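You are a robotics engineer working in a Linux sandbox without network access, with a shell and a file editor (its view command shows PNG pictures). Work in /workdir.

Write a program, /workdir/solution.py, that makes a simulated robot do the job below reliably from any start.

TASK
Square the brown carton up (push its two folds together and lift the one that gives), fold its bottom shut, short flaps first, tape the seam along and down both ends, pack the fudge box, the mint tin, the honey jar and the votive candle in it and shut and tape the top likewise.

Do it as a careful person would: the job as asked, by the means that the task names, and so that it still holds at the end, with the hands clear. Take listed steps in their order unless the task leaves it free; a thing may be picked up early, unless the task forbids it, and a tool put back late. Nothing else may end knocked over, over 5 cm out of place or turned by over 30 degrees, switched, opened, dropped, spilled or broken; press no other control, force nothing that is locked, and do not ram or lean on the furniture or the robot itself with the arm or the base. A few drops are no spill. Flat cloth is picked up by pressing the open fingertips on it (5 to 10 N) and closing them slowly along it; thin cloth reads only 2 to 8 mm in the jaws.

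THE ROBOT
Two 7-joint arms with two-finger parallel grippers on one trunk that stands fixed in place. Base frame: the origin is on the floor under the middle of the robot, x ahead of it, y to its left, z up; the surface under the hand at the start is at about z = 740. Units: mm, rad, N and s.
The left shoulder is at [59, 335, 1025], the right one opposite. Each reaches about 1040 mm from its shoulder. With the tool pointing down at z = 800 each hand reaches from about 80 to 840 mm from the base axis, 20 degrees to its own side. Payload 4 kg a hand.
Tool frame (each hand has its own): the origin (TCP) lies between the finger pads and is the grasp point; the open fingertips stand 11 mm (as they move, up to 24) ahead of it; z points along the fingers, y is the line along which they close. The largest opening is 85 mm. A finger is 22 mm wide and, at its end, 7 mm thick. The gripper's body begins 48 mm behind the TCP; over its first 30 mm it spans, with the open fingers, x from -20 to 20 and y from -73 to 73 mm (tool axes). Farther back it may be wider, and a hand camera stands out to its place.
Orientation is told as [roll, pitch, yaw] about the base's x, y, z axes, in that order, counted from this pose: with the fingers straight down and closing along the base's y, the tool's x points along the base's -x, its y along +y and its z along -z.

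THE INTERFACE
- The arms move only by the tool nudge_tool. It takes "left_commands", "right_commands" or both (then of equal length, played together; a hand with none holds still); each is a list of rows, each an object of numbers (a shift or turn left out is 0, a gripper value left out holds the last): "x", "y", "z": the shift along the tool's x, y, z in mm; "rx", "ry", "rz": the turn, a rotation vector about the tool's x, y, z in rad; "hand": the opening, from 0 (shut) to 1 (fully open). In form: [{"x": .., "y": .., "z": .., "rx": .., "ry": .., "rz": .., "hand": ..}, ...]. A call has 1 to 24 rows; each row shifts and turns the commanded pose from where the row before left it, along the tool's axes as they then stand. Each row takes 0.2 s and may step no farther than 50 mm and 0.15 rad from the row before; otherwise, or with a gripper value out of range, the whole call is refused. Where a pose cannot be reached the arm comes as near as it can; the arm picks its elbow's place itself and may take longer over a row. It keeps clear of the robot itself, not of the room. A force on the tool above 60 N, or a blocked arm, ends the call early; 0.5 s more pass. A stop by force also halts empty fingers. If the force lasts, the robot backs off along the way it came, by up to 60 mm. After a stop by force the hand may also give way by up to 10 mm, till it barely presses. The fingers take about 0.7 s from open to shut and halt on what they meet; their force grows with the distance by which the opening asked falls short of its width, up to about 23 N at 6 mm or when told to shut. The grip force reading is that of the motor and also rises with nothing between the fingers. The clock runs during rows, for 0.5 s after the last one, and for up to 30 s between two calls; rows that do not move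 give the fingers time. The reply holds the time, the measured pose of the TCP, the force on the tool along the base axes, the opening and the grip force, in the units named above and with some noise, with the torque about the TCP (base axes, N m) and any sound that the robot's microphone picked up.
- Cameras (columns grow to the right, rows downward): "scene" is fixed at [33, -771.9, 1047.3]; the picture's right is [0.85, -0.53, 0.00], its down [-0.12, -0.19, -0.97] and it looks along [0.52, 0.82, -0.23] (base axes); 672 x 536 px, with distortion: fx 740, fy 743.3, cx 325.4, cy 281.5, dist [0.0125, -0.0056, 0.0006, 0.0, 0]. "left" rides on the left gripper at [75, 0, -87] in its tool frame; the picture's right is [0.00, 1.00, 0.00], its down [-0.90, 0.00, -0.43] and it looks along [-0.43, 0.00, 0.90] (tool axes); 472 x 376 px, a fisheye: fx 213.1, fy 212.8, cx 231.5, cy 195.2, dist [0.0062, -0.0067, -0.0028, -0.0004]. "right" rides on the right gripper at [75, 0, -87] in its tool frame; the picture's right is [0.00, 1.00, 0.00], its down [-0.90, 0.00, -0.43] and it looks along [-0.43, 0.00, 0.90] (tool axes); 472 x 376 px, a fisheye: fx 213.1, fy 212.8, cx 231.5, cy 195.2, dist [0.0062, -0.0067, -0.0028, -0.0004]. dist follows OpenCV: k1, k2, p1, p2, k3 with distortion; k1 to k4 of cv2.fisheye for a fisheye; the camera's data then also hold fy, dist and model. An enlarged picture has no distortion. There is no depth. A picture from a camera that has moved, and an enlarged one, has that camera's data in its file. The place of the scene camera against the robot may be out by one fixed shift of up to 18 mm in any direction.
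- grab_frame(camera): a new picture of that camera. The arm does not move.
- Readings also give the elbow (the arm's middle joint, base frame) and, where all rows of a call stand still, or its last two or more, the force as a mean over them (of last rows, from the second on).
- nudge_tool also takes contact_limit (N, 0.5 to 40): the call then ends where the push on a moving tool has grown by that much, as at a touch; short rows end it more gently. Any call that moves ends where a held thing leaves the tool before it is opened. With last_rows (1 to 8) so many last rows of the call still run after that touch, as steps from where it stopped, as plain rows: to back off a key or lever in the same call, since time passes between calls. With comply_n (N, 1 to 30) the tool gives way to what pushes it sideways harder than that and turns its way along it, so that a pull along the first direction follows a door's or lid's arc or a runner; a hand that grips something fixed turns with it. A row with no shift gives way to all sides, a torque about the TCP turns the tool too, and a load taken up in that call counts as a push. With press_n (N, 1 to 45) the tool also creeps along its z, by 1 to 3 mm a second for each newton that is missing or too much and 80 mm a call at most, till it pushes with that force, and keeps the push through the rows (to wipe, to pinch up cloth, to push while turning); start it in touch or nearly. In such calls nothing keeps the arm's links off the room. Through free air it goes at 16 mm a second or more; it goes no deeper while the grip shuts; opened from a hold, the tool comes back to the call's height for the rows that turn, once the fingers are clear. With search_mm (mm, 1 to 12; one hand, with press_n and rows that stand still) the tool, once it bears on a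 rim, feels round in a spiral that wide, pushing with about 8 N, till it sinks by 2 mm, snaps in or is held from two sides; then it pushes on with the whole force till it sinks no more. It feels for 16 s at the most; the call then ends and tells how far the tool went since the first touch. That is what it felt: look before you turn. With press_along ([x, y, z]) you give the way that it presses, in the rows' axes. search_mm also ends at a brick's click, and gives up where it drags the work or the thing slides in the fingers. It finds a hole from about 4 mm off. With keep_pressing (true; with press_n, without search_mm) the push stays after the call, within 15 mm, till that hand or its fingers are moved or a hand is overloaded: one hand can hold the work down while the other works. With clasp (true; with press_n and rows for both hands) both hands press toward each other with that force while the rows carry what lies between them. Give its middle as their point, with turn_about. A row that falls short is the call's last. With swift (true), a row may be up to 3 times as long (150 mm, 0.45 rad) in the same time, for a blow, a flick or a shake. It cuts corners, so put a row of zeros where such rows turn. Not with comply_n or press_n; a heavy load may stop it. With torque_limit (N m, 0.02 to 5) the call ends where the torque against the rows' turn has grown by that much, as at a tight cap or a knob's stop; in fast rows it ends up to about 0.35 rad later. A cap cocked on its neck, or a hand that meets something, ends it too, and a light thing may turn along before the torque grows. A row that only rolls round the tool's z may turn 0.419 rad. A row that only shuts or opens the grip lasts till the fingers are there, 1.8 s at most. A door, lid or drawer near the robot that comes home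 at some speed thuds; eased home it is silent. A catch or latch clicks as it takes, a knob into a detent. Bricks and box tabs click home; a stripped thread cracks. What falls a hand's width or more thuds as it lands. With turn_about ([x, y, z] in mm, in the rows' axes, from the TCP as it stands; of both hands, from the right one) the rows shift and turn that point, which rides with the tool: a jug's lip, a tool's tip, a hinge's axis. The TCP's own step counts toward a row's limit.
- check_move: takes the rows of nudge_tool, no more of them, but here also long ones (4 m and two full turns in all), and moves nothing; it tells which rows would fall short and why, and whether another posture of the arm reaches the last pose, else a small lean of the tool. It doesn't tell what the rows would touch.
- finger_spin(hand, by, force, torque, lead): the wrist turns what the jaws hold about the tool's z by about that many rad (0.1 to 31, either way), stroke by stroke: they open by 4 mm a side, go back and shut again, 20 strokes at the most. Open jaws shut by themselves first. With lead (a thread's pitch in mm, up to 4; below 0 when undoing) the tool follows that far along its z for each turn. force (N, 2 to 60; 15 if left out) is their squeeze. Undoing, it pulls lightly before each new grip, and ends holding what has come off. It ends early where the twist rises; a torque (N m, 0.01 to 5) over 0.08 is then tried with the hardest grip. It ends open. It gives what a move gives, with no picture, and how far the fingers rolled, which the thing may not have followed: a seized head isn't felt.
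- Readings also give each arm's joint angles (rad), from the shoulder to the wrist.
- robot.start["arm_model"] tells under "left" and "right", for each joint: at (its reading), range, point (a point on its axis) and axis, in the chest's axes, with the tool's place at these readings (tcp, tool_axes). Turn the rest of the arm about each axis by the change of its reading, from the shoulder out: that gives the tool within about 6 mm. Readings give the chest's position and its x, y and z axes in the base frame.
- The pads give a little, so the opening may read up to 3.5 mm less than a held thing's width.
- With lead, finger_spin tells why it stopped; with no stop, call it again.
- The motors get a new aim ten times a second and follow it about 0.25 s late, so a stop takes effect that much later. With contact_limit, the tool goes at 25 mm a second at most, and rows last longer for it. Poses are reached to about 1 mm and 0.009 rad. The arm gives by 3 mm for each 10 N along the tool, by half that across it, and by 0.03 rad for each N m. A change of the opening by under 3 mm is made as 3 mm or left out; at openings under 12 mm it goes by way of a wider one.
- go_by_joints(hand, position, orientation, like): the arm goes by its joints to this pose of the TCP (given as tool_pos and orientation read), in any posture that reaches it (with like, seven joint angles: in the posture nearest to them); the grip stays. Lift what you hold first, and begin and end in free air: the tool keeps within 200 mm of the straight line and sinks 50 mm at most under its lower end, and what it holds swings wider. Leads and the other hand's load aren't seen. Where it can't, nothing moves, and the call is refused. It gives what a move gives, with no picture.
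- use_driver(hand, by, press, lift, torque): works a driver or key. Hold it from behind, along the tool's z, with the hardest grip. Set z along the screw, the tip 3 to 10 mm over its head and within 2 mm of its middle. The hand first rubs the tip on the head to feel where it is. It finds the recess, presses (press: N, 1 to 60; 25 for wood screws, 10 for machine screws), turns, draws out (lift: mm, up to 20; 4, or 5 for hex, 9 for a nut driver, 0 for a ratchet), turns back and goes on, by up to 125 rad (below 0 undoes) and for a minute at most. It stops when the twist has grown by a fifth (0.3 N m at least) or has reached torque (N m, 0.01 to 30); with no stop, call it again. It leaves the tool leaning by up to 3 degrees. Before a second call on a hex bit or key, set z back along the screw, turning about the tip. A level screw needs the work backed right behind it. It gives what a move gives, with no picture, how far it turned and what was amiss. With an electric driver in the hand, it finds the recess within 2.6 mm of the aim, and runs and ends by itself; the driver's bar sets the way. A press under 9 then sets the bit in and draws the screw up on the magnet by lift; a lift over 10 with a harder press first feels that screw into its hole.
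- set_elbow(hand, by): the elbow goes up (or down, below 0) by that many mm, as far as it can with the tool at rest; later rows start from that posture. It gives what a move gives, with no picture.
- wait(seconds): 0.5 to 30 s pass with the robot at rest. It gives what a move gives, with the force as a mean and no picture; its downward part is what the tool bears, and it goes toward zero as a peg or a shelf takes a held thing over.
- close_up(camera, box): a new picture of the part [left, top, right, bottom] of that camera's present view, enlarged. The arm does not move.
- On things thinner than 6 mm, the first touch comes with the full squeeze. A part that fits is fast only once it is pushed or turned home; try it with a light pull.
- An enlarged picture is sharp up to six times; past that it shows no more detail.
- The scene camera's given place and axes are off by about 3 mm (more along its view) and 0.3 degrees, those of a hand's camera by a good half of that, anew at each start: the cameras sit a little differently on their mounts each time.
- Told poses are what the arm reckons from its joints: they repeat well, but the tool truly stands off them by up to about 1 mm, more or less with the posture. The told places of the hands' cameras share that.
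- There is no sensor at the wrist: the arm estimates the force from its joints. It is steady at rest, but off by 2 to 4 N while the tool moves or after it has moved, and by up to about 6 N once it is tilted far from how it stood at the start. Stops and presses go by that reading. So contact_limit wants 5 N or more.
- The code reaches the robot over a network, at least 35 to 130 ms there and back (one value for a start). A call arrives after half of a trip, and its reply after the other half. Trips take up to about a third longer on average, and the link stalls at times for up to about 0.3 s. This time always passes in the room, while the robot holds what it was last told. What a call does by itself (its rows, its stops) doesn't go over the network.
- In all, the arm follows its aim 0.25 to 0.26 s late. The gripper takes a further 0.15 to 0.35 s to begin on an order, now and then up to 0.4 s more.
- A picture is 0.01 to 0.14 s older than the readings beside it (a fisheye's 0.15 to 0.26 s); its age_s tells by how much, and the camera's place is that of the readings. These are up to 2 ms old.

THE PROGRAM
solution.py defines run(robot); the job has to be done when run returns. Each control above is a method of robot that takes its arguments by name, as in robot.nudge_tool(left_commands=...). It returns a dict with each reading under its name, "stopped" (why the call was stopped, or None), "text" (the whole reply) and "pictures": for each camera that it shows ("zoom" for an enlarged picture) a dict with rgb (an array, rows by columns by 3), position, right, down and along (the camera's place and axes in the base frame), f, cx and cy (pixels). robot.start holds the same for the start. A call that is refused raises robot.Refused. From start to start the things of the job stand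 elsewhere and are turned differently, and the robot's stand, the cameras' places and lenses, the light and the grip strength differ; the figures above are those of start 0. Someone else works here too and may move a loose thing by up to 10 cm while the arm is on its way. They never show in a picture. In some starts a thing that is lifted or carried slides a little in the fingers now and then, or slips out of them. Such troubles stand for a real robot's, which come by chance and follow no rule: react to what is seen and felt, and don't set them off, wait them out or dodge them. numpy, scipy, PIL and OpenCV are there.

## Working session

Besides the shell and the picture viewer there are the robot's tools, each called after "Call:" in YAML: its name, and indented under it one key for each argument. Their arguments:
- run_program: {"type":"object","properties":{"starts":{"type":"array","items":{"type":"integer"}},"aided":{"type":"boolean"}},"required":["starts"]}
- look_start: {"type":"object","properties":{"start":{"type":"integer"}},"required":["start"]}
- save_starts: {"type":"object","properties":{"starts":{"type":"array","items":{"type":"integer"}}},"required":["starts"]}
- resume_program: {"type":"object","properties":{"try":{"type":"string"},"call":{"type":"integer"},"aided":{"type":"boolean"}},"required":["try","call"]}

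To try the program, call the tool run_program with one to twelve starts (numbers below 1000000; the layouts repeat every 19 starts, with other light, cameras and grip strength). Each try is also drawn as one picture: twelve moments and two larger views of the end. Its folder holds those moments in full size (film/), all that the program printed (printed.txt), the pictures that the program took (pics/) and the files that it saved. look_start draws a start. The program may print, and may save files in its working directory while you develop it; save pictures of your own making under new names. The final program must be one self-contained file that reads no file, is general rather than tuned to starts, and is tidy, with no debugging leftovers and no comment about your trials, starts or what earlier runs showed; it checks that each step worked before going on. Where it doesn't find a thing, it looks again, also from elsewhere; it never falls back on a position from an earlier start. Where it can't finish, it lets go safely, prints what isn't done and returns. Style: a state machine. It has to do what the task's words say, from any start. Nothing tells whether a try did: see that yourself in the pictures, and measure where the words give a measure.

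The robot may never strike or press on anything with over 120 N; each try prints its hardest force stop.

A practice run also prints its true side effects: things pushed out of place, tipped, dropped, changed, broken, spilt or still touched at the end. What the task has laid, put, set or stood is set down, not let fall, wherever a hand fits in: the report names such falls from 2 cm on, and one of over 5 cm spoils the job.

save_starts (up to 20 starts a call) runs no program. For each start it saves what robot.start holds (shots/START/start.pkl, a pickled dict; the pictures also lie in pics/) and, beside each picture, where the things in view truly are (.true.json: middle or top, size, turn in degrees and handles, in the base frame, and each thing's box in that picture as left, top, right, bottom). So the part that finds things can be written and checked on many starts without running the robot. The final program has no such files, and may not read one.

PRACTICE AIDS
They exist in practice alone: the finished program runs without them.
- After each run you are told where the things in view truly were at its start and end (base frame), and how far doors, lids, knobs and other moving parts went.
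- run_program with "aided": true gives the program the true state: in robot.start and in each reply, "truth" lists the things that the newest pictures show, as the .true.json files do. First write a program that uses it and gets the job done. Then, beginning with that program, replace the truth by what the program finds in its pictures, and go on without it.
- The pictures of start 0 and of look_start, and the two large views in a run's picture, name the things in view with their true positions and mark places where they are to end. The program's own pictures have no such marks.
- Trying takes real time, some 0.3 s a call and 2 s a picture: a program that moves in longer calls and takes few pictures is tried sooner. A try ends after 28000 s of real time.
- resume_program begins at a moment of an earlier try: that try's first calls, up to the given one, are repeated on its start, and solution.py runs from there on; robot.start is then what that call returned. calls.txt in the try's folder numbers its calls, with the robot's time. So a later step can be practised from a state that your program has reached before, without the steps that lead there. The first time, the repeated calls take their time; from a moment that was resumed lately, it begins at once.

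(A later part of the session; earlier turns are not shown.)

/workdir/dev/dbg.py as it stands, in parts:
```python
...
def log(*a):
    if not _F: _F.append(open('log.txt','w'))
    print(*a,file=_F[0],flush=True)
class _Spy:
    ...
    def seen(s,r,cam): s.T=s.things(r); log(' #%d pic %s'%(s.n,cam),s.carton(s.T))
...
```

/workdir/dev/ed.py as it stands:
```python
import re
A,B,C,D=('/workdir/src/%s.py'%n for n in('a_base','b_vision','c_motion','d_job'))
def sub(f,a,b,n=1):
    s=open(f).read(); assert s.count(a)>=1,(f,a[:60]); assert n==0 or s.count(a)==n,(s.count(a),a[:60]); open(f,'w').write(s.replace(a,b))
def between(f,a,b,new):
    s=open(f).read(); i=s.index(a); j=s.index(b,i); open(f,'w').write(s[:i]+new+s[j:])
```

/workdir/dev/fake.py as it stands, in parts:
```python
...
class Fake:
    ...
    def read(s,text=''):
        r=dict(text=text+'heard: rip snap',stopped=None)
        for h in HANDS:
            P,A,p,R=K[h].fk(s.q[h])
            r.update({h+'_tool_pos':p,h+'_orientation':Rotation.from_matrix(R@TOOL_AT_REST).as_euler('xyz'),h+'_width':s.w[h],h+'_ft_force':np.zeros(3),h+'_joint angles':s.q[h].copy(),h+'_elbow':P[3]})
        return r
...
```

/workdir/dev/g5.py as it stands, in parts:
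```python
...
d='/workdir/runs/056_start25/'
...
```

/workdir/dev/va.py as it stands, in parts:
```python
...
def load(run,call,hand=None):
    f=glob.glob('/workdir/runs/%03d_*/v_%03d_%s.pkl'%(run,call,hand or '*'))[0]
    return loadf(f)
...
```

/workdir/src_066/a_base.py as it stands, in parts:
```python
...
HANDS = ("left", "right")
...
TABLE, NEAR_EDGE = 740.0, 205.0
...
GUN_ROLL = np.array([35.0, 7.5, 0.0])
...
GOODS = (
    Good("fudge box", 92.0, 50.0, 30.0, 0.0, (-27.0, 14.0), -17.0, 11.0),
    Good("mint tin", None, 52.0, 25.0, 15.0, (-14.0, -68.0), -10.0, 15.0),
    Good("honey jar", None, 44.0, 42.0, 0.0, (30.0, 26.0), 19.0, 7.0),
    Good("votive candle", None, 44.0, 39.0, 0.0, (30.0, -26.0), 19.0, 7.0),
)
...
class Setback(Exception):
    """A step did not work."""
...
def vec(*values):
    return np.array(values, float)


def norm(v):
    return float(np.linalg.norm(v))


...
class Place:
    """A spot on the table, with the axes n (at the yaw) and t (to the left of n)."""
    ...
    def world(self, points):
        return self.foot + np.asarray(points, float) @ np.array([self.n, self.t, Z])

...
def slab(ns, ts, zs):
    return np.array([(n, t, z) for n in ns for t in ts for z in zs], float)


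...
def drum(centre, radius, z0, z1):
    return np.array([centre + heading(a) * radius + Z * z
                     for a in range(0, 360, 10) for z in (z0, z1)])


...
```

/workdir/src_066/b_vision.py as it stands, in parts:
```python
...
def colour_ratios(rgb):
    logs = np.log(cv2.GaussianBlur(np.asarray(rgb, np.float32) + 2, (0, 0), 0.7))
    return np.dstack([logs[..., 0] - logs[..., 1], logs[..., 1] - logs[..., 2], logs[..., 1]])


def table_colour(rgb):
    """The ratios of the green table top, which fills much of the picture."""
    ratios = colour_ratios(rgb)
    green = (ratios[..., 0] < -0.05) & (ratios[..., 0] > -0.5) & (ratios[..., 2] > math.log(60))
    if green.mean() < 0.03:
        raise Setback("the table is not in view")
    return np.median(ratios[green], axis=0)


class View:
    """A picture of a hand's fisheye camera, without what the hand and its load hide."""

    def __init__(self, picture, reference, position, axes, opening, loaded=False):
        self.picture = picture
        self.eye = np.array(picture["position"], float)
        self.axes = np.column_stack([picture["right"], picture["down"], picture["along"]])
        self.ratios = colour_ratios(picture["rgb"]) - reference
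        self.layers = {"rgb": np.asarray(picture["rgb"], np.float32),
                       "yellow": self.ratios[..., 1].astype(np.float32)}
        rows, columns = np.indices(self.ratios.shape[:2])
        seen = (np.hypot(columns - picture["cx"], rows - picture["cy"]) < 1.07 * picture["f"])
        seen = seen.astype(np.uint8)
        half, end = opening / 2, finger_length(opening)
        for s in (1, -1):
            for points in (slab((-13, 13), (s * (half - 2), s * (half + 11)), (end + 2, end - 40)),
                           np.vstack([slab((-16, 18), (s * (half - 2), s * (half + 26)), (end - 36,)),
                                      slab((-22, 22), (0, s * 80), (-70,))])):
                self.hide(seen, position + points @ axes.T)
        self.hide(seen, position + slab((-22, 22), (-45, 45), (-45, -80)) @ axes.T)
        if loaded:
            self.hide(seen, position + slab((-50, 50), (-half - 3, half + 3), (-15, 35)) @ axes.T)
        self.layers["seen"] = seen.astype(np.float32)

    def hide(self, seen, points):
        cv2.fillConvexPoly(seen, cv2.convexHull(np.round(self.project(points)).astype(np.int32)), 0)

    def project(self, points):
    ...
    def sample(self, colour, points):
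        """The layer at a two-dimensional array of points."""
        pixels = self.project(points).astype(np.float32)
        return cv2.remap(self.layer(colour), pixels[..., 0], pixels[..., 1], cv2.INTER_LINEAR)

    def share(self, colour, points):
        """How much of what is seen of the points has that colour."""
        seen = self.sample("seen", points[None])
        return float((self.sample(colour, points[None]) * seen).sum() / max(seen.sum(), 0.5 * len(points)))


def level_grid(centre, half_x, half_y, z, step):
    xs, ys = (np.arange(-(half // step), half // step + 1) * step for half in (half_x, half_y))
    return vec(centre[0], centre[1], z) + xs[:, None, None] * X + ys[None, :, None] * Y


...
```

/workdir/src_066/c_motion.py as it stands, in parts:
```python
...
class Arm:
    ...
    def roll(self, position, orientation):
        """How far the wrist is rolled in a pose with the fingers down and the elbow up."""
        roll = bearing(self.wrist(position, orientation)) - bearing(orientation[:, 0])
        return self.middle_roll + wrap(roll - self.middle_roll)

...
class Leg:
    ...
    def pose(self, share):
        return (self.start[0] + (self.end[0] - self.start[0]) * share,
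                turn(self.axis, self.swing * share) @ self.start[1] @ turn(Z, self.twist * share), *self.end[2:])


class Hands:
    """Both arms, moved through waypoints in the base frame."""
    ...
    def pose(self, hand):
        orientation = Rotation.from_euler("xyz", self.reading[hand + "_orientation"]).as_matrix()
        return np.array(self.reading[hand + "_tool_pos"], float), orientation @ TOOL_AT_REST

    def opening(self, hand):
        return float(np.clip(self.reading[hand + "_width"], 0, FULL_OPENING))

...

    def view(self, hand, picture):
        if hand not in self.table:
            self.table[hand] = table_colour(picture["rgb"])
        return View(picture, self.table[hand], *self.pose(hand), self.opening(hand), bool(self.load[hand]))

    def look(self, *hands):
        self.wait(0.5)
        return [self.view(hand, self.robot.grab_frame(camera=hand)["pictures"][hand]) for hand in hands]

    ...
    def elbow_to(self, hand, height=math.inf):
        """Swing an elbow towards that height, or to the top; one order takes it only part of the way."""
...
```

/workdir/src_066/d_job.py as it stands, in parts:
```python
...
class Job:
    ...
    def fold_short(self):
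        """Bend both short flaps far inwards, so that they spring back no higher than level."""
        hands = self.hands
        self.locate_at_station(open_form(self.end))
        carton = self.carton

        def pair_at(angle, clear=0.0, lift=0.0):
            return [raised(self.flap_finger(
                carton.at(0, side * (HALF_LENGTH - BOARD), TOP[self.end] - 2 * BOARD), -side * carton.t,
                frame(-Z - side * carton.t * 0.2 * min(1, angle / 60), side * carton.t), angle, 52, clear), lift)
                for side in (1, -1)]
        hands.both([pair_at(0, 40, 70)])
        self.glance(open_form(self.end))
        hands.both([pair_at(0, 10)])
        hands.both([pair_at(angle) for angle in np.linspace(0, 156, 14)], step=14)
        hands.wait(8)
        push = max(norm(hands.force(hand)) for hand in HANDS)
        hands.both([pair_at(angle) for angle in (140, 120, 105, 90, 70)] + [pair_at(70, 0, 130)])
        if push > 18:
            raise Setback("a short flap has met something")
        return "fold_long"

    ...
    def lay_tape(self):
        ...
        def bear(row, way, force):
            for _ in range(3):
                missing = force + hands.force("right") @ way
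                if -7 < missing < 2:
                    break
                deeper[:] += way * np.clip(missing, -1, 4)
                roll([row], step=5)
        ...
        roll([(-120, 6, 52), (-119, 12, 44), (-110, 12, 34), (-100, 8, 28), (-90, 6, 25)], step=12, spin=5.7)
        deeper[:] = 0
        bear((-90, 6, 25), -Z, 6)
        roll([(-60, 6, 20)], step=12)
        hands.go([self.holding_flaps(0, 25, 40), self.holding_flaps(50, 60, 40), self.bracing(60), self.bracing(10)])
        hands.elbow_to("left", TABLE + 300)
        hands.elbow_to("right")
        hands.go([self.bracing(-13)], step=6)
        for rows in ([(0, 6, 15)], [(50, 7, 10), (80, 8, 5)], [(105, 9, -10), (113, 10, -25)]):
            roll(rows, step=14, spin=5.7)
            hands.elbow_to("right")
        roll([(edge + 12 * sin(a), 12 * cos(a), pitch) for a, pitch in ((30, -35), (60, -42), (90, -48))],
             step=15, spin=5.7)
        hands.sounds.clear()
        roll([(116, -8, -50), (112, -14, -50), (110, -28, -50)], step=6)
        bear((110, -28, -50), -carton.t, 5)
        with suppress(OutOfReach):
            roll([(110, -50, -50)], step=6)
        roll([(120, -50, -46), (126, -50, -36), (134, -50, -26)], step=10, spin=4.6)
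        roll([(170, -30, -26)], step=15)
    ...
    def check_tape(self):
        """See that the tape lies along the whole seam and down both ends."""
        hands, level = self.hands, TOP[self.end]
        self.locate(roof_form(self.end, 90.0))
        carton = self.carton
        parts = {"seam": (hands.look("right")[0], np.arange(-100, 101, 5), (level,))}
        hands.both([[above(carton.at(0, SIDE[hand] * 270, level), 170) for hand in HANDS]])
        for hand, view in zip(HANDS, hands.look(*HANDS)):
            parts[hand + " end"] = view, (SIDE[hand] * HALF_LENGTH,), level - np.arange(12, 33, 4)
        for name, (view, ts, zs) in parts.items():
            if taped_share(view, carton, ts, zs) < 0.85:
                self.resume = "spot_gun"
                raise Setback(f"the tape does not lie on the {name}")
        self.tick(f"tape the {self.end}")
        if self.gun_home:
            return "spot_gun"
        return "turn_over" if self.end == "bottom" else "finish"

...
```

View /workdir/pics/m.png

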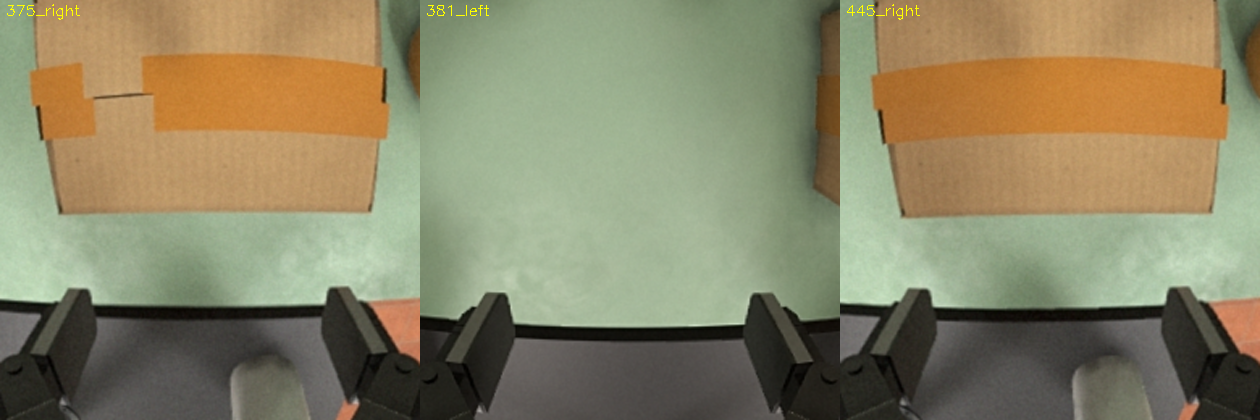

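```bash
cd /workdir; grep -h "taped" runs/0[5-6]*/log.txt | sort | uniq -c; for s in 70 69 71 60 68; do echo "$s: $(grep -E 'lay_tape' runs/067_start$s/log.txt | grep -v ' L F' | sed -E 's/.*lay_tape:1[0-9]([0-9]+) +R F\[\S+ \S+ (\S+)\] e\[\S+ \S+ (\S+)\].*/\1:\2/' | tr '\n' ' ' | cut -c1-420)"; done; grep -n "roll(\|bear(\|elbow_to" solution.py | sed -n 6,30p | cut -c1-100
```

```text
      1    taped 0.05
      1    taped 0.78
    282    taped 1.00
70: 59:0 60:1 62:-2 66:5 69:6 72:6 72:5 75:8 76:7 75:6 76:5 75:0 76:1 77:1 80:0 83:2 84:2 85:0 86:1 59:-0 60:1 62:-2 66:5 69:5 72:5 75:6 76:6 75:2 76:2 76:1 75:1 76:2 77:3 80:1 83:3 84:1 85:1 86:0 59:-1 60:0 62:-2 66:10 69:8 72:10 75:12 76:11 75:10 76:10 76:8 75:1 76:2 76:2 77:2 80:2 83:3 84:1 85:-0 86:1 
69: 59:-0 60:0 62:-3 66:-0 68:5 69:7 72:7 75:8 76:7 76:7 75:6 76:7 76:7 75:-2 76:0 76:0 77:1 80:1 83:1 84:0 85:0 86:-2 59:0 60:1 62:0 66:6 69:5 72:6 75:7 76:7 75:3 76:3 76:3 75:0 76:0 77:1 80:1 83:1 84:1 85:-0 86:0 
71: 59:-1 60:-2 62:-2 66:2 68:7 69:7 72:6 75:9 76:9 75:8 76:6 76:7 75:-0 76:-0 76:-0 77:-1 80:2 83:2 84:1 85:-1 86:-1 59:2 60:1 62:0 66:3 68:6 69:10 72:10 75:13 76:10 76:10 75:8 76:8 76:8 75:2 76:2 77:1 80:4 83:3 84:1 85:1 86:2 
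60: 59:-0 60:-0 62:-0 66:4 69:6 72:6 75:8 76:7 76:7 75:8 76:7 76:7 75:3 76:3 76:3 77:1 80:1 83:2 84:0 85:-0 86:-0 59:-2 60:-2 62:-3 66:2 68:7 69:6 72:7 75:9 76:8 75:9 76:9 76:9 75:5 76:7 76:7 77:-0 80:-1 83:-1 84:-1 85:-1 86:-1 
68: 59:-1 60:-0 62:-1 66:0 68:5 69:6 72:6 75:6 76:7 75:5 76:5 76:5 75:-3 76:-2 77:-2 80:-1 81:-2 81:-2 83:-2 84:-4 85:-3 86:-2 59:0 60:2 62:-1 66:-0 68:5 69:3 72:4 75:7 76:6 75:4 76:4 76:3 75:-2 76:-2 77:-3 80:-2 81:-2 83:-2 84:-3 85:-2 86:-0 
1018:            hands.elbow_to(hand)
1541:        def roll(rows, **options):
1545:        def bear(row, way, force):
1551:                roll([row], step=5)
1559:        roll([(-134, -45, 56)], step=20)
1560:        roll([(-118, -45, 56)], step=5)
1561:        bear((-118, -45, 56), carton.t, 7)
1562:        roll([(-118, -4, 56)], step=8)
1566:        roll([(-120, 6, 52), (-119, 12, 44), (-110, 12, 34), (-100, 8, 28), (-90, 6, 25)], step
1568:        bear((-90, 6, 25), -Z, 6)
1569:        roll([(-60, 6, 20)], step=12)
1571:        hands.elbow_to("left", TABLE + 300)
1572:        hands.elbow_to("right")
1575:            roll(rows, step=14, spin=5.7)
1576:            hands.elbow_to("right")
1577:        roll([(edge + 12 * sin(a), 12 * cos(a), pitch) for a, pitch in ((30, -35), (60, -42), (
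1580:        roll([(116, -8, -50), (112, -14, -50), (110, -28, -50)], step=6)
1581:        bear((110, -28, -50), -carton.t, 5)
1583:            roll([(110, -50, -50)], step=6)
1584:        roll([(120, -50, -46), (126, -50, -36), (134, -50, -26)], step=10, spin=4.6)
1585:        roll([(170, -30, -26)], step=15)
1586:        roll([(170, 60, -10), (-100, 120, 10)])
1662:            roll = abs(arm.roll(*pose) - arm.middle_roll)
1728:                    + lack(150, abs(arm.roll(*way[2][:2]) - arm.middle_roll)))
```

```bash
cd /workdir/dev; cat > e5.py <<'EOF'
from ed import *
between(B,'def table_colour(rgb):','        rows, columns','''class View:
    """A picture of a hand's fisheye camera, without what the hand and its load hide.

    Its colours are taken against a reference, the table's colour in that camera.
    """

    def __init__(self, picture, reference, position, axes, opening, loaded=False):
        self.picture = picture
        self.eye = np.array(picture["position"], float)
        self.axes = np.column_stack([picture["right"], picture["down"], picture["along"]])
        self.ratios = colour_ratios(picture["rgb"])
''')
sub(B,'''        self.layers["seen"] = seen.astype(np.float32)

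''','''        self.layers = {"rgb": np.asarray(picture["rgb"], np.float32), "seen": seen.astype(np.float32)}
        self.reference = self.table_colour() if reference is None else reference
        self.ratios -= self.reference
        self.layers["yellow"] = self.ratios[..., 1].copy()

    def table_colour(self):
        """The colour of the table top, which is greener than most of what lies on it."""
        grid = level_grid((450, -100), 200, 550, TABLE, 10)
        colours = colour_ratios(self.sample("rgb", grid))[self.sample("seen", grid) > 0.99]
        if len(colours) < 500:
            raise Setback("the table is not in view")
        tint = np.median(colours[colours[:, 0] < np.median(colours[:, 0]), :2], axis=0)
        alike = np.linalg.norm(self.ratios[..., :2] - tint, axis=-1) < 0.1
        return np.median(self.ratios[alike & (self.layers["seen"] > 0)], axis=0)

''')
between(C,'    def view(self, hand, picture):','    def look(','''    def view(self, hand, picture):
        view = View(picture, self.table.get(hand), *self.pose(hand), self.opening(hand), bool(self.load[hand]))
        self.table[hand] = view.reference
        return view

''')
sub(D,'''        bear((-90, 6, 25), -Z, 6)
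''','''        bear((-90, 6, 25), -Z, 8)
''')
sub(D,'''        for rows in ([(0, 6, 15)], [(50, 7, 10), (80, 8, 5)], [(105, 9, -10), (113, 10, -25)]):
            roll(rows, step=14, spin=5.7)
            hands.elbow_to("right")
''','''        for row in ((0, 6, 15), (40, 6, 11)):
            roll([row], step=14)
            bear(row, -Z, 8)
            hands.elbow_to("right")
        for rows in ([(80, 7, 5)], [(105, 9, -10), (113, 10, -25)]):
            roll(rows, step=14, spin=5.7)
            hands.elbow_to("right")
''')
sub(D,'ts, zs) < 0.85','ts, zs) < 0.97')
EOF
python3 e5.py; cat > tc.py <<'EOF'
from va import *
import json,os
def old(rgb):
    r=colour_ratios(rgb); g=(r[...,0]<-0.05)&(r[...,0]>-0.5)&(r[...,2]>math.log(60)); return np.median(r[g],axis=0),g.mean()
rows=[]; seen=set()
for f in sorted(glob.glob('/workdir/runs/0[5-9]*_start*/pics/000_*t.json')):
    k=(f.split('start')[1].split('/')[0],f.split('_')[-1])
    if k in seen: continue
    seen.add(k); pic=json.load(open(f)); pic['rgb']=np.array(Image.open(f[:-4]+'png').convert('RGB'))
    ax=np.column_stack([pic['right'],pic['down'],pic['along']]); C=np.column_stack([[0,1,0],[-.903,0,-.43],[-.43,0,.903]]); R=ax@C.T; p=np.array(pic['position'])-R@vec(75,0,-87)
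    v=View(pic,None,p,R,85); o,s=old(pic['rgb']); rows.append((*v.reference,*(v.reference-o),s))
    if np.abs(v.reference-o)[:2].max()>0.015 or s<0.15: print(k,v.reference,v.reference-o,'%.2f'%s)
rows=np.array(rows); print(len(rows)); print(np.nanpercentile(rows,[0,5,50,95,100],axis=0))
EOF
python3 tc.py
```

```text
('57', 'right.json') [-0.02  0.28  5.09] [ 0.28 -0.21  0.32] 0.01
120
[[-0.27  0.11  4.76 -0.01 -0.21 -0.    0.01]
 [-0.19  0.17  4.93 -0.   -0.    0.    0.3 ]
 [-0.14  0.21  5.09  0.   -0.    0.01  0.35]
 [-0.11  0.25  5.23  0.   -0.    0.01  0.43]
 [-0.02  0.28  5.31  0.28  0.01  0.32  0.45]]
```

Call:
save_starts:
  starts: [1000,1001,1002,1003,1004,1005,1006,1007,1008,1009,1010,1011,1012,1013,1014,1015,1016,1017,1018,1019]

```text
shots/1000: start.pkl, pics/000_scene.true.json, pics/000_right.true.json, pics/000_left.true.json
shots/1001: start.pkl, pics/000_scene.true.json, pics/000_right.true.json, pics/000_left.true.json
shots/1002: start.pkl, pics/000_scene.true.json, pics/000_right.true.json, pics/000_left.true.json
shots/1003: start.pkl, pics/000_scene.true.json, pics/000_right.true.json, pics/000_left.true.json
shots/1004: start.pkl, pics/000_scene.true.json, pics/000_right.true.json, pics/000_left.true.json
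shots/1005: start.pkl, pics/000_scene.true.json, pics/000_right.true.json, pics/000_left.true.json
shots/1006: start.pkl, pics/000_scene.true.json, pics/000_right.true.json, pics/000_left.true.json
shots/1007: start.pkl, pics/000_scene.true.json, pics/000_right.true.json, pics/000_left.true.json
shots/1008: start.pkl, pics/000_scene.true.json, pics/000_right.true.json, pics/000_left.true.json
shots/1009: start.pkl, pics/000_scene.true.json, pics/000_right.true.json, pics/000_left.true.json
shots/1010: start.pkl, pics/000_scene.true.json, pics/000_right.true.json, pics/000_left.true.json
shots/1011: start.pkl, pics/000_scene.true.json, pics/000_right.true.json, pics/000_left.true.json
shots/1012: start.pkl, pics/000_scene.true.json, pics/000_right.true.json, pics/000_left.true.json
shots/1013: start.pkl, pics/000_scene.true.json, pics/000_right.true.json, pics/000_left.true.json
shots/1014: start.pkl, pics/000_scene.true.json, pics/000_right.true.json, pics/000_left.true.json
shots/1015: start.pkl, pics/000_scene.true.json, pics/000_right.true.json, pics/000_left.true.json
shots/1016: start.pkl, pics/000_scene.true.json, pics/000_right.true.json, pics/000_left.true.json
shots/1017: start.pkl, pics/000_scene.true.json, pics/000_right.true.json, pics/000_left.true.json
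shots/1018: start.pkl, pics/000_scene.true.json, pics/000_right.true.json, pics/000_left.true.json
shots/1019: start.pkl, pics/000_scene.true.json, pics/000_right.true.json, pics/000_left.true.json
```

Call:
save_starts:
  starts: [1020,1021,1022,1023,1024,1025,1026,1027,1028,1029,1030,1031,1032,1033,1034,1035,1036,1037,1038,1039]

```text
shots/1020: start.pkl, pics/000_scene.true.json, pics/000_right.true.json, pics/000_left.true.json
shots/1021: start.pkl, pics/000_scene.true.json, pics/000_right.true.json, pics/000_left.true.json
shots/1022: start.pkl, pics/000_scene.true.json, pics/000_right.true.json, pics/000_left.true.json
shots/1023: start.pkl, pics/000_scene.true.json, pics/000_right.true.json, pics/000_left.true.json
shots/1024: start.pkl, pics/000_scene.true.json, pics/000_right.true.json, pics/000_left.true.json
shots/1025: start.pkl, pics/000_scene.true.json, pics/000_right.true.json, pics/000_left.true.json
shots/1026: start.pkl, pics/000_scene.true.json, pics/000_right.true.json, pics/000_left.true.json
shots/1027: start.pkl, pics/000_scene.true.json, pics/000_right.true.json, pics/000_left.true.json
shots/1028: start.pkl, pics/000_scene.true.json, pics/000_right.true.json, pics/000_left.true.json
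shots/1029: start.pkl, pics/000_scene.true.json, pics/000_right.true.json, pics/000_left.true.json
shots/1030: start.pkl, pics/000_scene.true.json, pics/000_right.true.json, pics/000_left.true.json
shots/1031: start.pkl, pics/000_scene.true.json, pics/000_right.true.json, pics/000_left.true.json
shots/1032: start.pkl, pics/000_scene.true.json, pics/000_right.true.json, pics/000_left.true.json
shots/1033: start.pkl, pics/000_scene.true.json, pics/000_right.true.json, pics/000_left.true.json
shots/1034: start.pkl, pics/000_scene.true.json, pics/000_right.true.json, pics/000_left.true.json
shots/1035: start.pkl, pics/000_scene.true.json, pics/000_right.true.json, pics/000_left.true.json
shots/1036: start.pkl, pics/000_scene.true.json, pics/000_right.true.json, pics/000_left.true.json
shots/1037: start.pkl, pics/000_scene.true.json, pics/000_right.true.json, pics/000_left.true.json
shots/1038: start.pkl, pics/000_scene.true.json, pics/000_right.true.json, pics/000_left.true.json
shots/1039: start.pkl, pics/000_scene.true.json, pics/000_right.true.json, pics/000_left.true.json
```

Call:
save_starts:
  starts: [1040,1041,1042,1043,1044,1045,1046,1047,1048,1049,1050,1051,1052,1053,1054,1055,1056,1057,1058,1059]

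```text
shots/1040: start.pkl, pics/000_scene.true.json, pics/000_right.true.json, pics/000_left.true.json
shots/1041: start.pkl, pics/000_scene.true.json, pics/000_right.true.json, pics/000_left.true.json
shots/1042: start.pkl, pics/000_scene.true.json, pics/000_right.true.json, pics/000_left.true.json
shots/1043: start.pkl, pics/000_scene.true.json, pics/000_right.true.json, pics/000_left.true.json
shots/1044: start.pkl, pics/000_scene.true.json, pics/000_right.true.json, pics/000_left.true.json
shots/1045: start.pkl, pics/000_scene.true.json, pics/000_right.true.json, pics/000_left.true.json
shots/1046: start.pkl, pics/000_scene.true.json, pics/000_right.true.json, pics/000_left.true.json
shots/1047: start.pkl, pics/000_scene.true.json, pics/000_right.true.json, pics/000_left.true.json
shots/1048: start.pkl, pics/000_scene.true.json, pics/000_right.true.json, pics/000_left.true.json
shots/1049: start.pkl, pics/000_scene.true.json, pics/000_right.true.json, pics/000_left.true.json
shots/1050: start.pkl, pics/000_scene.true.json, pics/000_right.true.json, pics/000_left.true.json
shots/1051: start.pkl, pics/000_scene.true.json, pics/000_right.true.json, pics/000_left.true.json
shots/1052: start.pkl, pics/000_scene.true.json, pics/000_right.true.json, pics/000_left.true.json
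shots/1053: start.pkl, pics/000_scene.true.json, pics/000_right.true.json, pics/000_left.true.json
shots/1054: start.pkl, pics/000_scene.true.json, pics/000_right.true.json, pics/000_left.true.json
shots/1055: start.pkl, pics/000_scene.true.json, pics/000_right.true.json, pics/000_left.true.json
shots/1056: start.pkl, pics/000_scene.true.json, pics/000_right.true.json, pics/000_left.true.json
shots/1057: start.pkl, pics/000_scene.true.json, pics/000_right.true.json, pics/000_left.true.json
shots/1058: start.pkl, pics/000_scene.true.json, pics/000_right.true.json, pics/000_left.true.json
shots/1059: start.pkl, pics/000_scene.true.json, pics/000_right.true.json, pics/000_left.true.json
```

```bash
cd /workdir/dev; cat > pc.py <<'EOF'
# colour margins on saved starts
from va import *
exec(open('/workdir/src/c_motion.py').read())
import json,os
from multiprocessing import Pool
class R: pass
def one(d):
    r=R(); r.start=pickle.load(open(d+'/start.pkl','rb')); H=Hands(r); out={}; k=d.split('/')[-1]
    for h in HANDS:
        v=H.view(h,r.start['pictures'][h]); T=json.load(open(d+'/pics/000_%s.true.json'%h)); T=T['things'] if isinstance(T,dict) else T; T={t['name']:t for t in T}
        out['ref',h]=v.reference
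        def meas(name,colour,pts):
            if v.sample('seen',pts[None]).mean()>0.95 and np.linalg.norm(v.project(pts.mean(0))-(232,195))<170:
                px=np.round(v.project(pts)).astype(int); out[name,h]=np.r_[np.median(v.ratios[px[:,1],px[:,0]],axis=0),v.share(colour,pts)]
        for g in GOODS:
            if g.name in T:
                c=np.array(T[g.name]['centre'],float); c[2]=TABLE+g.height
                meas(g.name,g.name,np.vstack([drum(c,rr,0,0) for rr in(6,12,17)]))
        if 'brown carton left wall' in T:
            c=np.array(T['brown carton left wall']['centre'],float); meas('card','card',np.vstack([drum(c,rr,2,2) for rr in(10,25,40)]))
        if 'green tape gun' in T:
            t=T['green tape gun']; P=Place(*t['centre'][:2],t['yaw'])
            meas('handle','handle',P.world(slab(range(-145,-50,5),(-20,-14),(TABLE+45,))))
            meas('tape','tape',P.world(drum(GUN_ROLL,46,TABLE+53,TABLE+53)))
    return k,out
if __name__=='__main__':
    A={}
    for k,o in Pool(2).map(one,sorted(glob.glob('/workdir/shots/*'))):
        for (n,h),x in o.items(): A.setdefault(n,[]).append((k+h[0],x))
    for n,L in A.items():
        M=np.array([x for _,x in L]); print(n,len(L),'min',M.min(0),'med',np.median(M,0),'max',M.max(0))
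        if n!='ref': print('   worst',[(L[i][0],M[i]) for i in np.argsort(M[:,3])[:3]])
EOF
OMP_NUM_THREADS=1 python3 pc.py
```

```text
ref 158 min [-0.27  0.11  4.52] med [-0.14  0.21  5.09] max [-0.07  0.27  5.29]
fudge box 102 min [ 0.47 -0.16 -0.66  0.87] med [ 0.6 -0.1 -0.4  1. ] max [ 0.69 -0.05 -0.18  1.  ]
   worst [('1053l', array([ 0.64, -0.1 , -0.52,  0.87], dtype=float32)), ('1024l', array([ 0.53, -0.13, -0.25,  0.87], dtype=float32)), ('1023l', array([ 0.65, -0.16, -0.44,  0.91], dtype=float32))]
mint tin 87 min [-0.77  0.18 -0.24  0.75] med [-0.51  0.32 -0.02  0.84] max [-0.26  0.45  0.1   0.95]
   worst [('1001l', array([-0.26,  0.18,  0.1 ,  0.75], dtype=float32)), ('15l', array([-0.46,  0.29,  0.06,  0.78], dtype=float32)), ('1040l', array([-0.48,  0.3 ,  0.02,  0.79], dtype=float32))]
honey jar 85 min [ 0.3   0.51 -0.85  0.51] med [ 0.4   0.78 -0.47  0.95] max [0.43 0.83 0.32 1.  ]
   worst [('10r', array([ 0.3 ,  0.51, -0.48,  0.51], dtype=float32)), ('1035r', array([ 0.36,  0.68, -0.65,  0.69], dtype=float32)), ('1039r', array([ 0.41,  0.76, -0.43,  0.73], dtype=float32))]
votive candle 90 min [ 0.09 -0.2   0.14  0.87] med [ 0.19 -0.06  0.32  1.  ] max [ 0.24 -0.02  0.42  1.  ]
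   worst [('1025l', array([ 0.09, -0.1 ,  0.33,  0.87], dtype=float32)), ('1039r', array([ 0.19, -0.04,  0.32,  0.9 ], dtype=float32)), ('1004r', array([ 0.12, -0.09,  0.42,  0.93], dtype=float32))]
card 108 min [ 0.36  0.15 -0.47  1.  ] med [ 0.37  0.18 -0.24  1.  ] max [ 0.4   0.21 -0.11  1.  ]
   worst [('0l', array([ 0.37,  0.18, -0.23,  1.  ], dtype=float32)), ('0r', array([ 0.38,  0.17, -0.22,  1.  ], dtype=float32)), ('1r', array([ 0.37,  0.17, -0.19,  1.  ], dtype=float32))]
handle 12 min [-0.34  0.05 -0.34  0.37] med [-0.28  0.17 -0.28  1.  ] max [-0.13  0.19 -0.13  1.  ]
   worst [('1018r', array([-0.13,  0.05, -0.13,  0.37], dtype=float32)), ('2r', array([-0.22,  0.12, -0.21,  0.98], dtype=float32)), ('3r', array([-0.29,  0.17, -0.3 ,  1.  ], dtype=float32))]
tape 39 min [ 0.43  0.53 -0.44  0.59] med [ 0.58  0.65 -0.37  1.  ] max [ 0.62  0.75 -0.31  1.  ]
   worst [('1055r', array([ 0.43,  0.53, -0.34,  0.59], dtype=float32)), ('4r', array([ 0.57,  0.61, -0.31,  0.76], dtype=float32)), ('1046r', array([ 0.56,  0.64, -0.38,  0.95], dtype=float32))]
```

```bash
cd /workdir; sed -i 's/if push > 18:/if push > 24:/' src/d_job.py; python3 dev/b.py final; awk 'length>118{print FILENAME":"FNR": "length}' src/*.py; python3 -m pyflakes solution.py 2>&1 | head; python3 - <<'EOF'
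import ast,re
s=open('/workdir/solution.py').read(); t=ast.parse(s)
names=set()
for n in ast.walk(t):
    if isinstance(n,(ast.FunctionDef,ast.ClassDef)): names.add(n.name)
    if isinstance(n,ast.Name) and isinstance(n.ctx,ast.Store): names.add(n.id)
    if isinstance(n,ast.alias): names.add(n.asname or n.name)
    if isinstance(n,ast.Attribute) and isinstance(n.ctx,ast.Store): names.add(n.attr)
print([n for n in names if len(re.findall(r'\b'+re.escape(n)+r'\b',s))<2])
EOF
python3 dev/b.py; cd dev; OMP_NUM_THREADS=1 python3 fake.py 4 2>&1 | cut -c1-300
```

```text
src/d_job.py:235: 120
src/d_job.py:438: 121
src/d_job.py:588: 121
python3.13: No module named pyflakes
[]
4/0 st(390 -160) arms=113@t:lay_tape:1592 llim=0@b:squeeze:1227 lj6=7@b:square_up:1211 rlim=0@b:stand_up:1275 rj6=22@t:pack:1788 ['joints l b reassess', 'joints r b check_tape', 'joints r t fold_long', 'joints r t check_tape'] []
```

Call:
run_program:
  starts: [74,75,76,77,78,79,80,81,82,83,84,85]

```text
start 74: the program ran to its end; ended at 716 s after 378 calls; force stops 0; side effects: none; picture: runs/071_start74/film.png
truly, at the start (base frame, mm): brown carton middle [444.0, -214.0, 742.0], turned -93.0 degrees; fudge box middle [352.0, 119.0, 755.0], turned -146.0 degrees; brown carton inside top [400.0, -211.0, 818.0], turned -93.0 degrees; mint tin middle [416.0, -1.0, 752.0], turned -93.0 degrees; honey jar middle [381.0, 242.0, 761.0], turned 90.0 degrees; votive candle middle [523.0, 44.0, 759.0], turned 50.0 degrees; brown carton back top flap middle [524.0, -369.0, 751.0], turned to 0.0 degrees (shut 90.0, open 0.0); brown carton front top flap middle [533.0, -219.0, 742.0], turned to 0.0 degrees (shut 90.0, open 0.0); brown carton left top flap middle [531.0,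 -184.0, 748.0], turned to 0.0 degrees (shut 90.0, open 0.0); brown carton back wall middle [435.0, -364.0, 751.0], turned to 178.0 degrees (shut 90.0, open 0.0); brown carton left wall middle [446.0, -179.0, 748.0], turned to 2.0 degrees (shut 90.0, open 0.0); brown carton back bottom flap middle [347.0, -358.0, 751.0], turned to 0.0 degrees (shut 90.0, open 0.0); brown carton front bottom flap middle [356.0, -209.0, 742.0], turned to 0.0 degrees (shut 90.0, open 0.0); brown carton left bottom flap middle [361.0, -174.0, 748.0], turned to 0.0 degrees (shut 90.0, open 0.0); leaflet middle [766.0, -134.0, 873.0], turned -71.0 degrees; green tape gun middle [446.0, -563.0, 769.0], turned 19.0 degrees
truly, at the end (base frame, mm): brown carton middle [520.0, -204.0, 792.0], turned -89.0 degrees; green tape gun middle [451.0, -563.0, 769.0], turned 19.0 degrees; brown carton right top flap middle [443.0, -283.0, 839.0], turned to 90.6 degrees (shut 90.0, open 0.0); brown carton left top flap middle [443.0, -135.0, 838.0], turned to 91.9 degrees (shut 90.0, open 0.0); brown carton right wall middle [445.0, -321.0, 792.0], turned to 87.4 degrees (shut 90.0, open 0.0); brown carton left wall middle [441.0, -97.0, 792.0], turned to 87.4 degrees (shut 90.0, open 0.0); brown carton back top flap middle [405.0, -213.0, 843.0], turned to 90.2 degrees (shut 90.0, open 0.0); brown carton front top flap middle [482.0, -205.0, 843.0], turned to 90.3 degrees (shut 90.0, open 0.0); brown carton back wall middle [367.0, -214.0, 792.0], turned to 92.6 degrees (shut 90.0, open 0.0)
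truly, parts that move: brown carton back top flap turns from 90 (shut) to 0 (open) degrees: 0 at the start, 0 to 90.3 on the way, 90.2 at the end; brown carton front top flap turns from 90 (shut) to 0 (open) degrees: 0 at the start, 0 to 90.4 on the way, 90.3 at the end; brown carton left top flap turns from 90 (shut) to 0 (open) degrees: 0 at the start, 0 to 152.6 on the way, 91.9 at the end; brown carton back wall turns from 90 (shut) to 0 (open) degrees: 178 at the start, 45 to 178 on the way, 92.6 at the end; brown carton left wall turns from 90 (shut) to 0 (open) degrees: 2 at the start, 2 to 135 on the way, 87.4 at the end; brown carton back bottom flap turns from 90 (shut) to 0 (open) degrees: 0 at the start, 0 to 90.4 on the way, 90 at the end; brown carton front bottom flap turns from 90 (shut) to 0 (open) degrees: 0 at the start, 0 to 90.4 on the way, 90 at the end; brown carton left bottom flap turns from 90 (shut) to 0 (open) degrees: 0 at the start, 0 to 152.4 on the way, 89.7 at the end
The carton is packed and taped.

start 75: the program ran to its end; ended at 737 s after 378 calls; force stops 0; side effects: none; picture: runs/071_start75/film.png
truly, at the start (base frame, mm): brown carton middle [426.0, -175.0, 742.0], turned -100.0 degrees; fudge box middle [563.0, 183.0, 755.0], turned -95.0 degrees; brown carton inside top [382.0, -167.0, 818.0], turned -100.0 degrees; mint tin middle [288.0, 199.0, 752.0], turned -7.0 degrees; honey jar middle [516.0, 86.0, 761.0], turned 23.0 degrees; votive candle middle [509.0, -9.0, 759.0], turned 11.0 degrees; brown carton back top flap middle [488.0, -338.0, 751.0], turned to 0.0 degrees (shut 90.0, open 0.0); brown carton back wall middle [400.0, -323.0, 751.0], turned to 178.0 degrees (shut 90.0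, open 0.0); brown carton front top flap middle [513.0, -190.0, 742.0], turned to 0.0 degrees (shut 90.0, open 0.0); brown carton left top flap middle [515.0, -155.0, 748.0], turned to 0.0 degrees (shut 90.0, open 0.0); brown carton left wall middle [432.0, -140.0, 748.0], turned to 2.0 degrees (shut 90.0, open 0.0); brown carton back bottom flap middle [313.0, -308.0, 751.0], turned to 0.0 degrees (shut 90.0, open 0.0); leaflet middle [729.0, -200.0, 873.0], turned -90.0 degrees; brown carton front bottom flap middle [338.0, -160.0, 742.0], turned to 0.0 degrees (shut 90.0, open 0.0); brown carton left bottom flap middle [348.0, -126.0, 748.0], turned to 0.0 degrees (shut 90.0, open 0.0); green tape gun middle [389.0, -541.0, 769.0], turned 10.0 degrees
truly, at the end (base frame, mm): brown carton middle [522.0, -204.0, 792.0], turned -90.0 degrees; green tape gun middle [394.0, -543.0, 769.0], turned 10.0 degrees; brown carton right top flap middle [445.0, -282.0, 839.0], turned to 90.7 degrees (shut 90.0, open 0.0); brown carton right wall middle [447.0, -320.0, 792.0], turned to 87.4 degrees (shut 90.0, open 0.0); brown carton left top flap middle [447.0, -134.0, 837.0], turned to 93.4 degrees (shut 90.0, open 0.0); brown carton left wall middle [445.0, -96.0, 792.0], turned to 87.4 degrees (shut 90.0, open 0.0); brown carton back top flap middle [407.0, -211.0, 843.0], turned to 90.2 degrees (shut 90.0, open 0.0); brown carton front top flap middle [484.0, -204.0, 843.0], turned to 90.4 degrees (shut 90.0, open 0.0); brown carton back wall middle [369.0, -212.0, 792.0], turned to 92.6 degrees (shut 90.0, open 0.0)
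truly, parts that move: brown carton back top flap turns from 90 (shut) to 0 (open) degrees: 0 at the start, 0 to 90.4 on the way, 90.2 at the end; brown carton back wall turns from 90 (shut) to 0 (open) degrees: 178 at the start, 45 to 178 on the way, 92.6 at the end; brown carton front top flap turns from 90 (shut) to 0 (open) degrees: 0 at the start, -0.1 to 90.4 on the way, 90.4 at the end; brown carton left top flap turns from 90 (shut) to 0 (open) degrees: 0 at the start, 0 to 155.1 on the way, 93.4 at the end; brown carton left wall turns from 90 (shut) to 0 (open) degrees: 2 at the start, 2 to 135 on the way, 87.4 at the end; brown carton back bottom flap turns from 90 (shut) to 0 (open) degrees: 0 at the start, 0 to 90.4 on the way, 90 at the end; brown carton front bottom flap turns from 90 (shut) to 0 (open) degrees: 0 at the start, 0 to 90.3 on the way, 90 at the end; brown carton left bottom flap turns from 90 (shut) to 0 (open) degrees: 0 at the start, 0 to 151.4 on the way, 89.7 at the end
The carton is packed and taped.

start 76: the program ran to its end; ended at 814 s after 425 calls; force stops 0; side effects: none; picture: runs/071_start76/film.png
truly, at the start (base frame, mm): brown carton middle [431.0, -118.0, 742.0], turned -86.0 degrees; fudge box middle [535.0, 70.0, 755.0], turned -25.0 degrees; brown carton inside top [386.0, -121.0, 818.0], turned -86.0 degrees; mint tin middle [408.0, 101.0, 752.0], turned 139.0 degrees; honey jar middle [459.0, 184.0, 761.0], turned -97.0 degrees; votive candle middle [539.0, 174.0, 759.0], turned -90.0 degrees; brown carton back top flap middle [530.0, -261.0, 751.0], turned to 0.0 degrees (shut 90.0, open 0.0); brown carton back wall middle [442.0, -268.0, 751.0], turned to 178.0 degrees (shut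 90.0, open 0.0); brown carton right top flap middle [529.0, -297.0, 744.0], turned to -0.0 degrees (shut 90.0, open 0.0); brown carton front top flap middle [519.0, -112.0, 742.0], turned to 0.0 degrees (shut 90.0, open 0.0); brown carton right wall middle [444.0, -303.0, 744.0], turned to 2.0 degrees (shut 90.0, open 0.0); brown carton left top flap middle [513.0, -77.0, 748.0], turned to 0.0 degrees (shut 90.0, open 0.0); brown carton left wall middle [428.0, -83.0, 748.0], turned to 2.0 degrees (shut 90.0, open 0.0); brown carton back bottom flap middle [353.0, -274.0, 751.0], turned to 0.0 degrees (shut 90.0, open 0.0); brown carton right bottom flap middle [359.0, -309.0, 744.0], turned to -0.0 degrees (shut 90.0, open 0.0); brown carton front bottom flap middle [342.0, -125.0, 742.0], turned to 0.0 degrees (shut 90.0, open 0.0)
truly, at the end (base frame, mm): brown carton middle [511.0, -191.0, 792.0], turned -87.0 degrees; green tape gun middle [533.0, -519.0, 769.0], turned 35.0 degrees; brown carton right top flap middle [437.0, -272.0, 839.0], turned to 90.9 degrees (shut 90.0, open 0.0); brown carton left top flap middle [432.0, -124.0, 837.0], turned to 93.6 degrees (shut 90.0, open 0.0); brown carton right wall middle [440.0, -310.0, 792.0], turned to 87.5 degrees (shut 90.0, open 0.0); brown carton left wall middle [428.0, -86.0, 792.0], turned to 87.5 degrees (shut 90.0, open 0.0); brown carton back top flap middle [396.0, -203.0, 843.0], turned to 90.2 degrees (shut 90.0, open 0.0); brown carton front top flap middle [473.0, -193.0, 843.0], turned to 90.4 degrees (shut 90.0, open 0.0); brown carton back wall middle [358.0, -206.0, 792.0], turned to 92.5 degrees (shut 90.0, open 0.0)
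truly, parts that move: brown carton back top flap turns from 90 (shut) to 0 (open) degrees: 0 at the start, 0 to 90.4 on the way, 90.2 at the end; brown carton back wall turns from 90 (shut) to 0 (open) degrees: 178 at the start, 45 to 178 on the way, 92.5 at the end; brown carton right top flap turns from 90 (shut) to 0 (open) degrees: -0 at the start, -0 to 150.5 on the way, 90.9 at the end; brown carton front top flap turns from 90 (shut) to 0 (open) degrees: 0 at the start, 0 to 90.4 on the way, 90.4 at the end; brown carton right wall turns from 90 (shut) to 0 (open) degrees: 2 at the start, 2 to 135 on the way, 87.5 at the end; brown carton left top flap turns from 90 (shut) to 0 (open) degrees: 0 at the start, 0 to 155.4 on the way, 93.6 at the end; brown carton left wall turns from 90 (shut) to 0 (open) degrees: 2 at the start, 2 to 135 on the way, 87.5 at the end; brown carton back bottom flap turns from 90 (shut) to 0 (open) degrees: 0 at the start, 0 to 90.4 on the way, 90 at the end
tape (top): the tape gun slipped out of the right hand
spot_gun (top): the tape gun does not lie where it did
The carton is packed and taped.

start 77: the program ran to its end; ended at 730 s after 378 calls; force stops 0; side effects: none; picture: runs/071_start77/film.png
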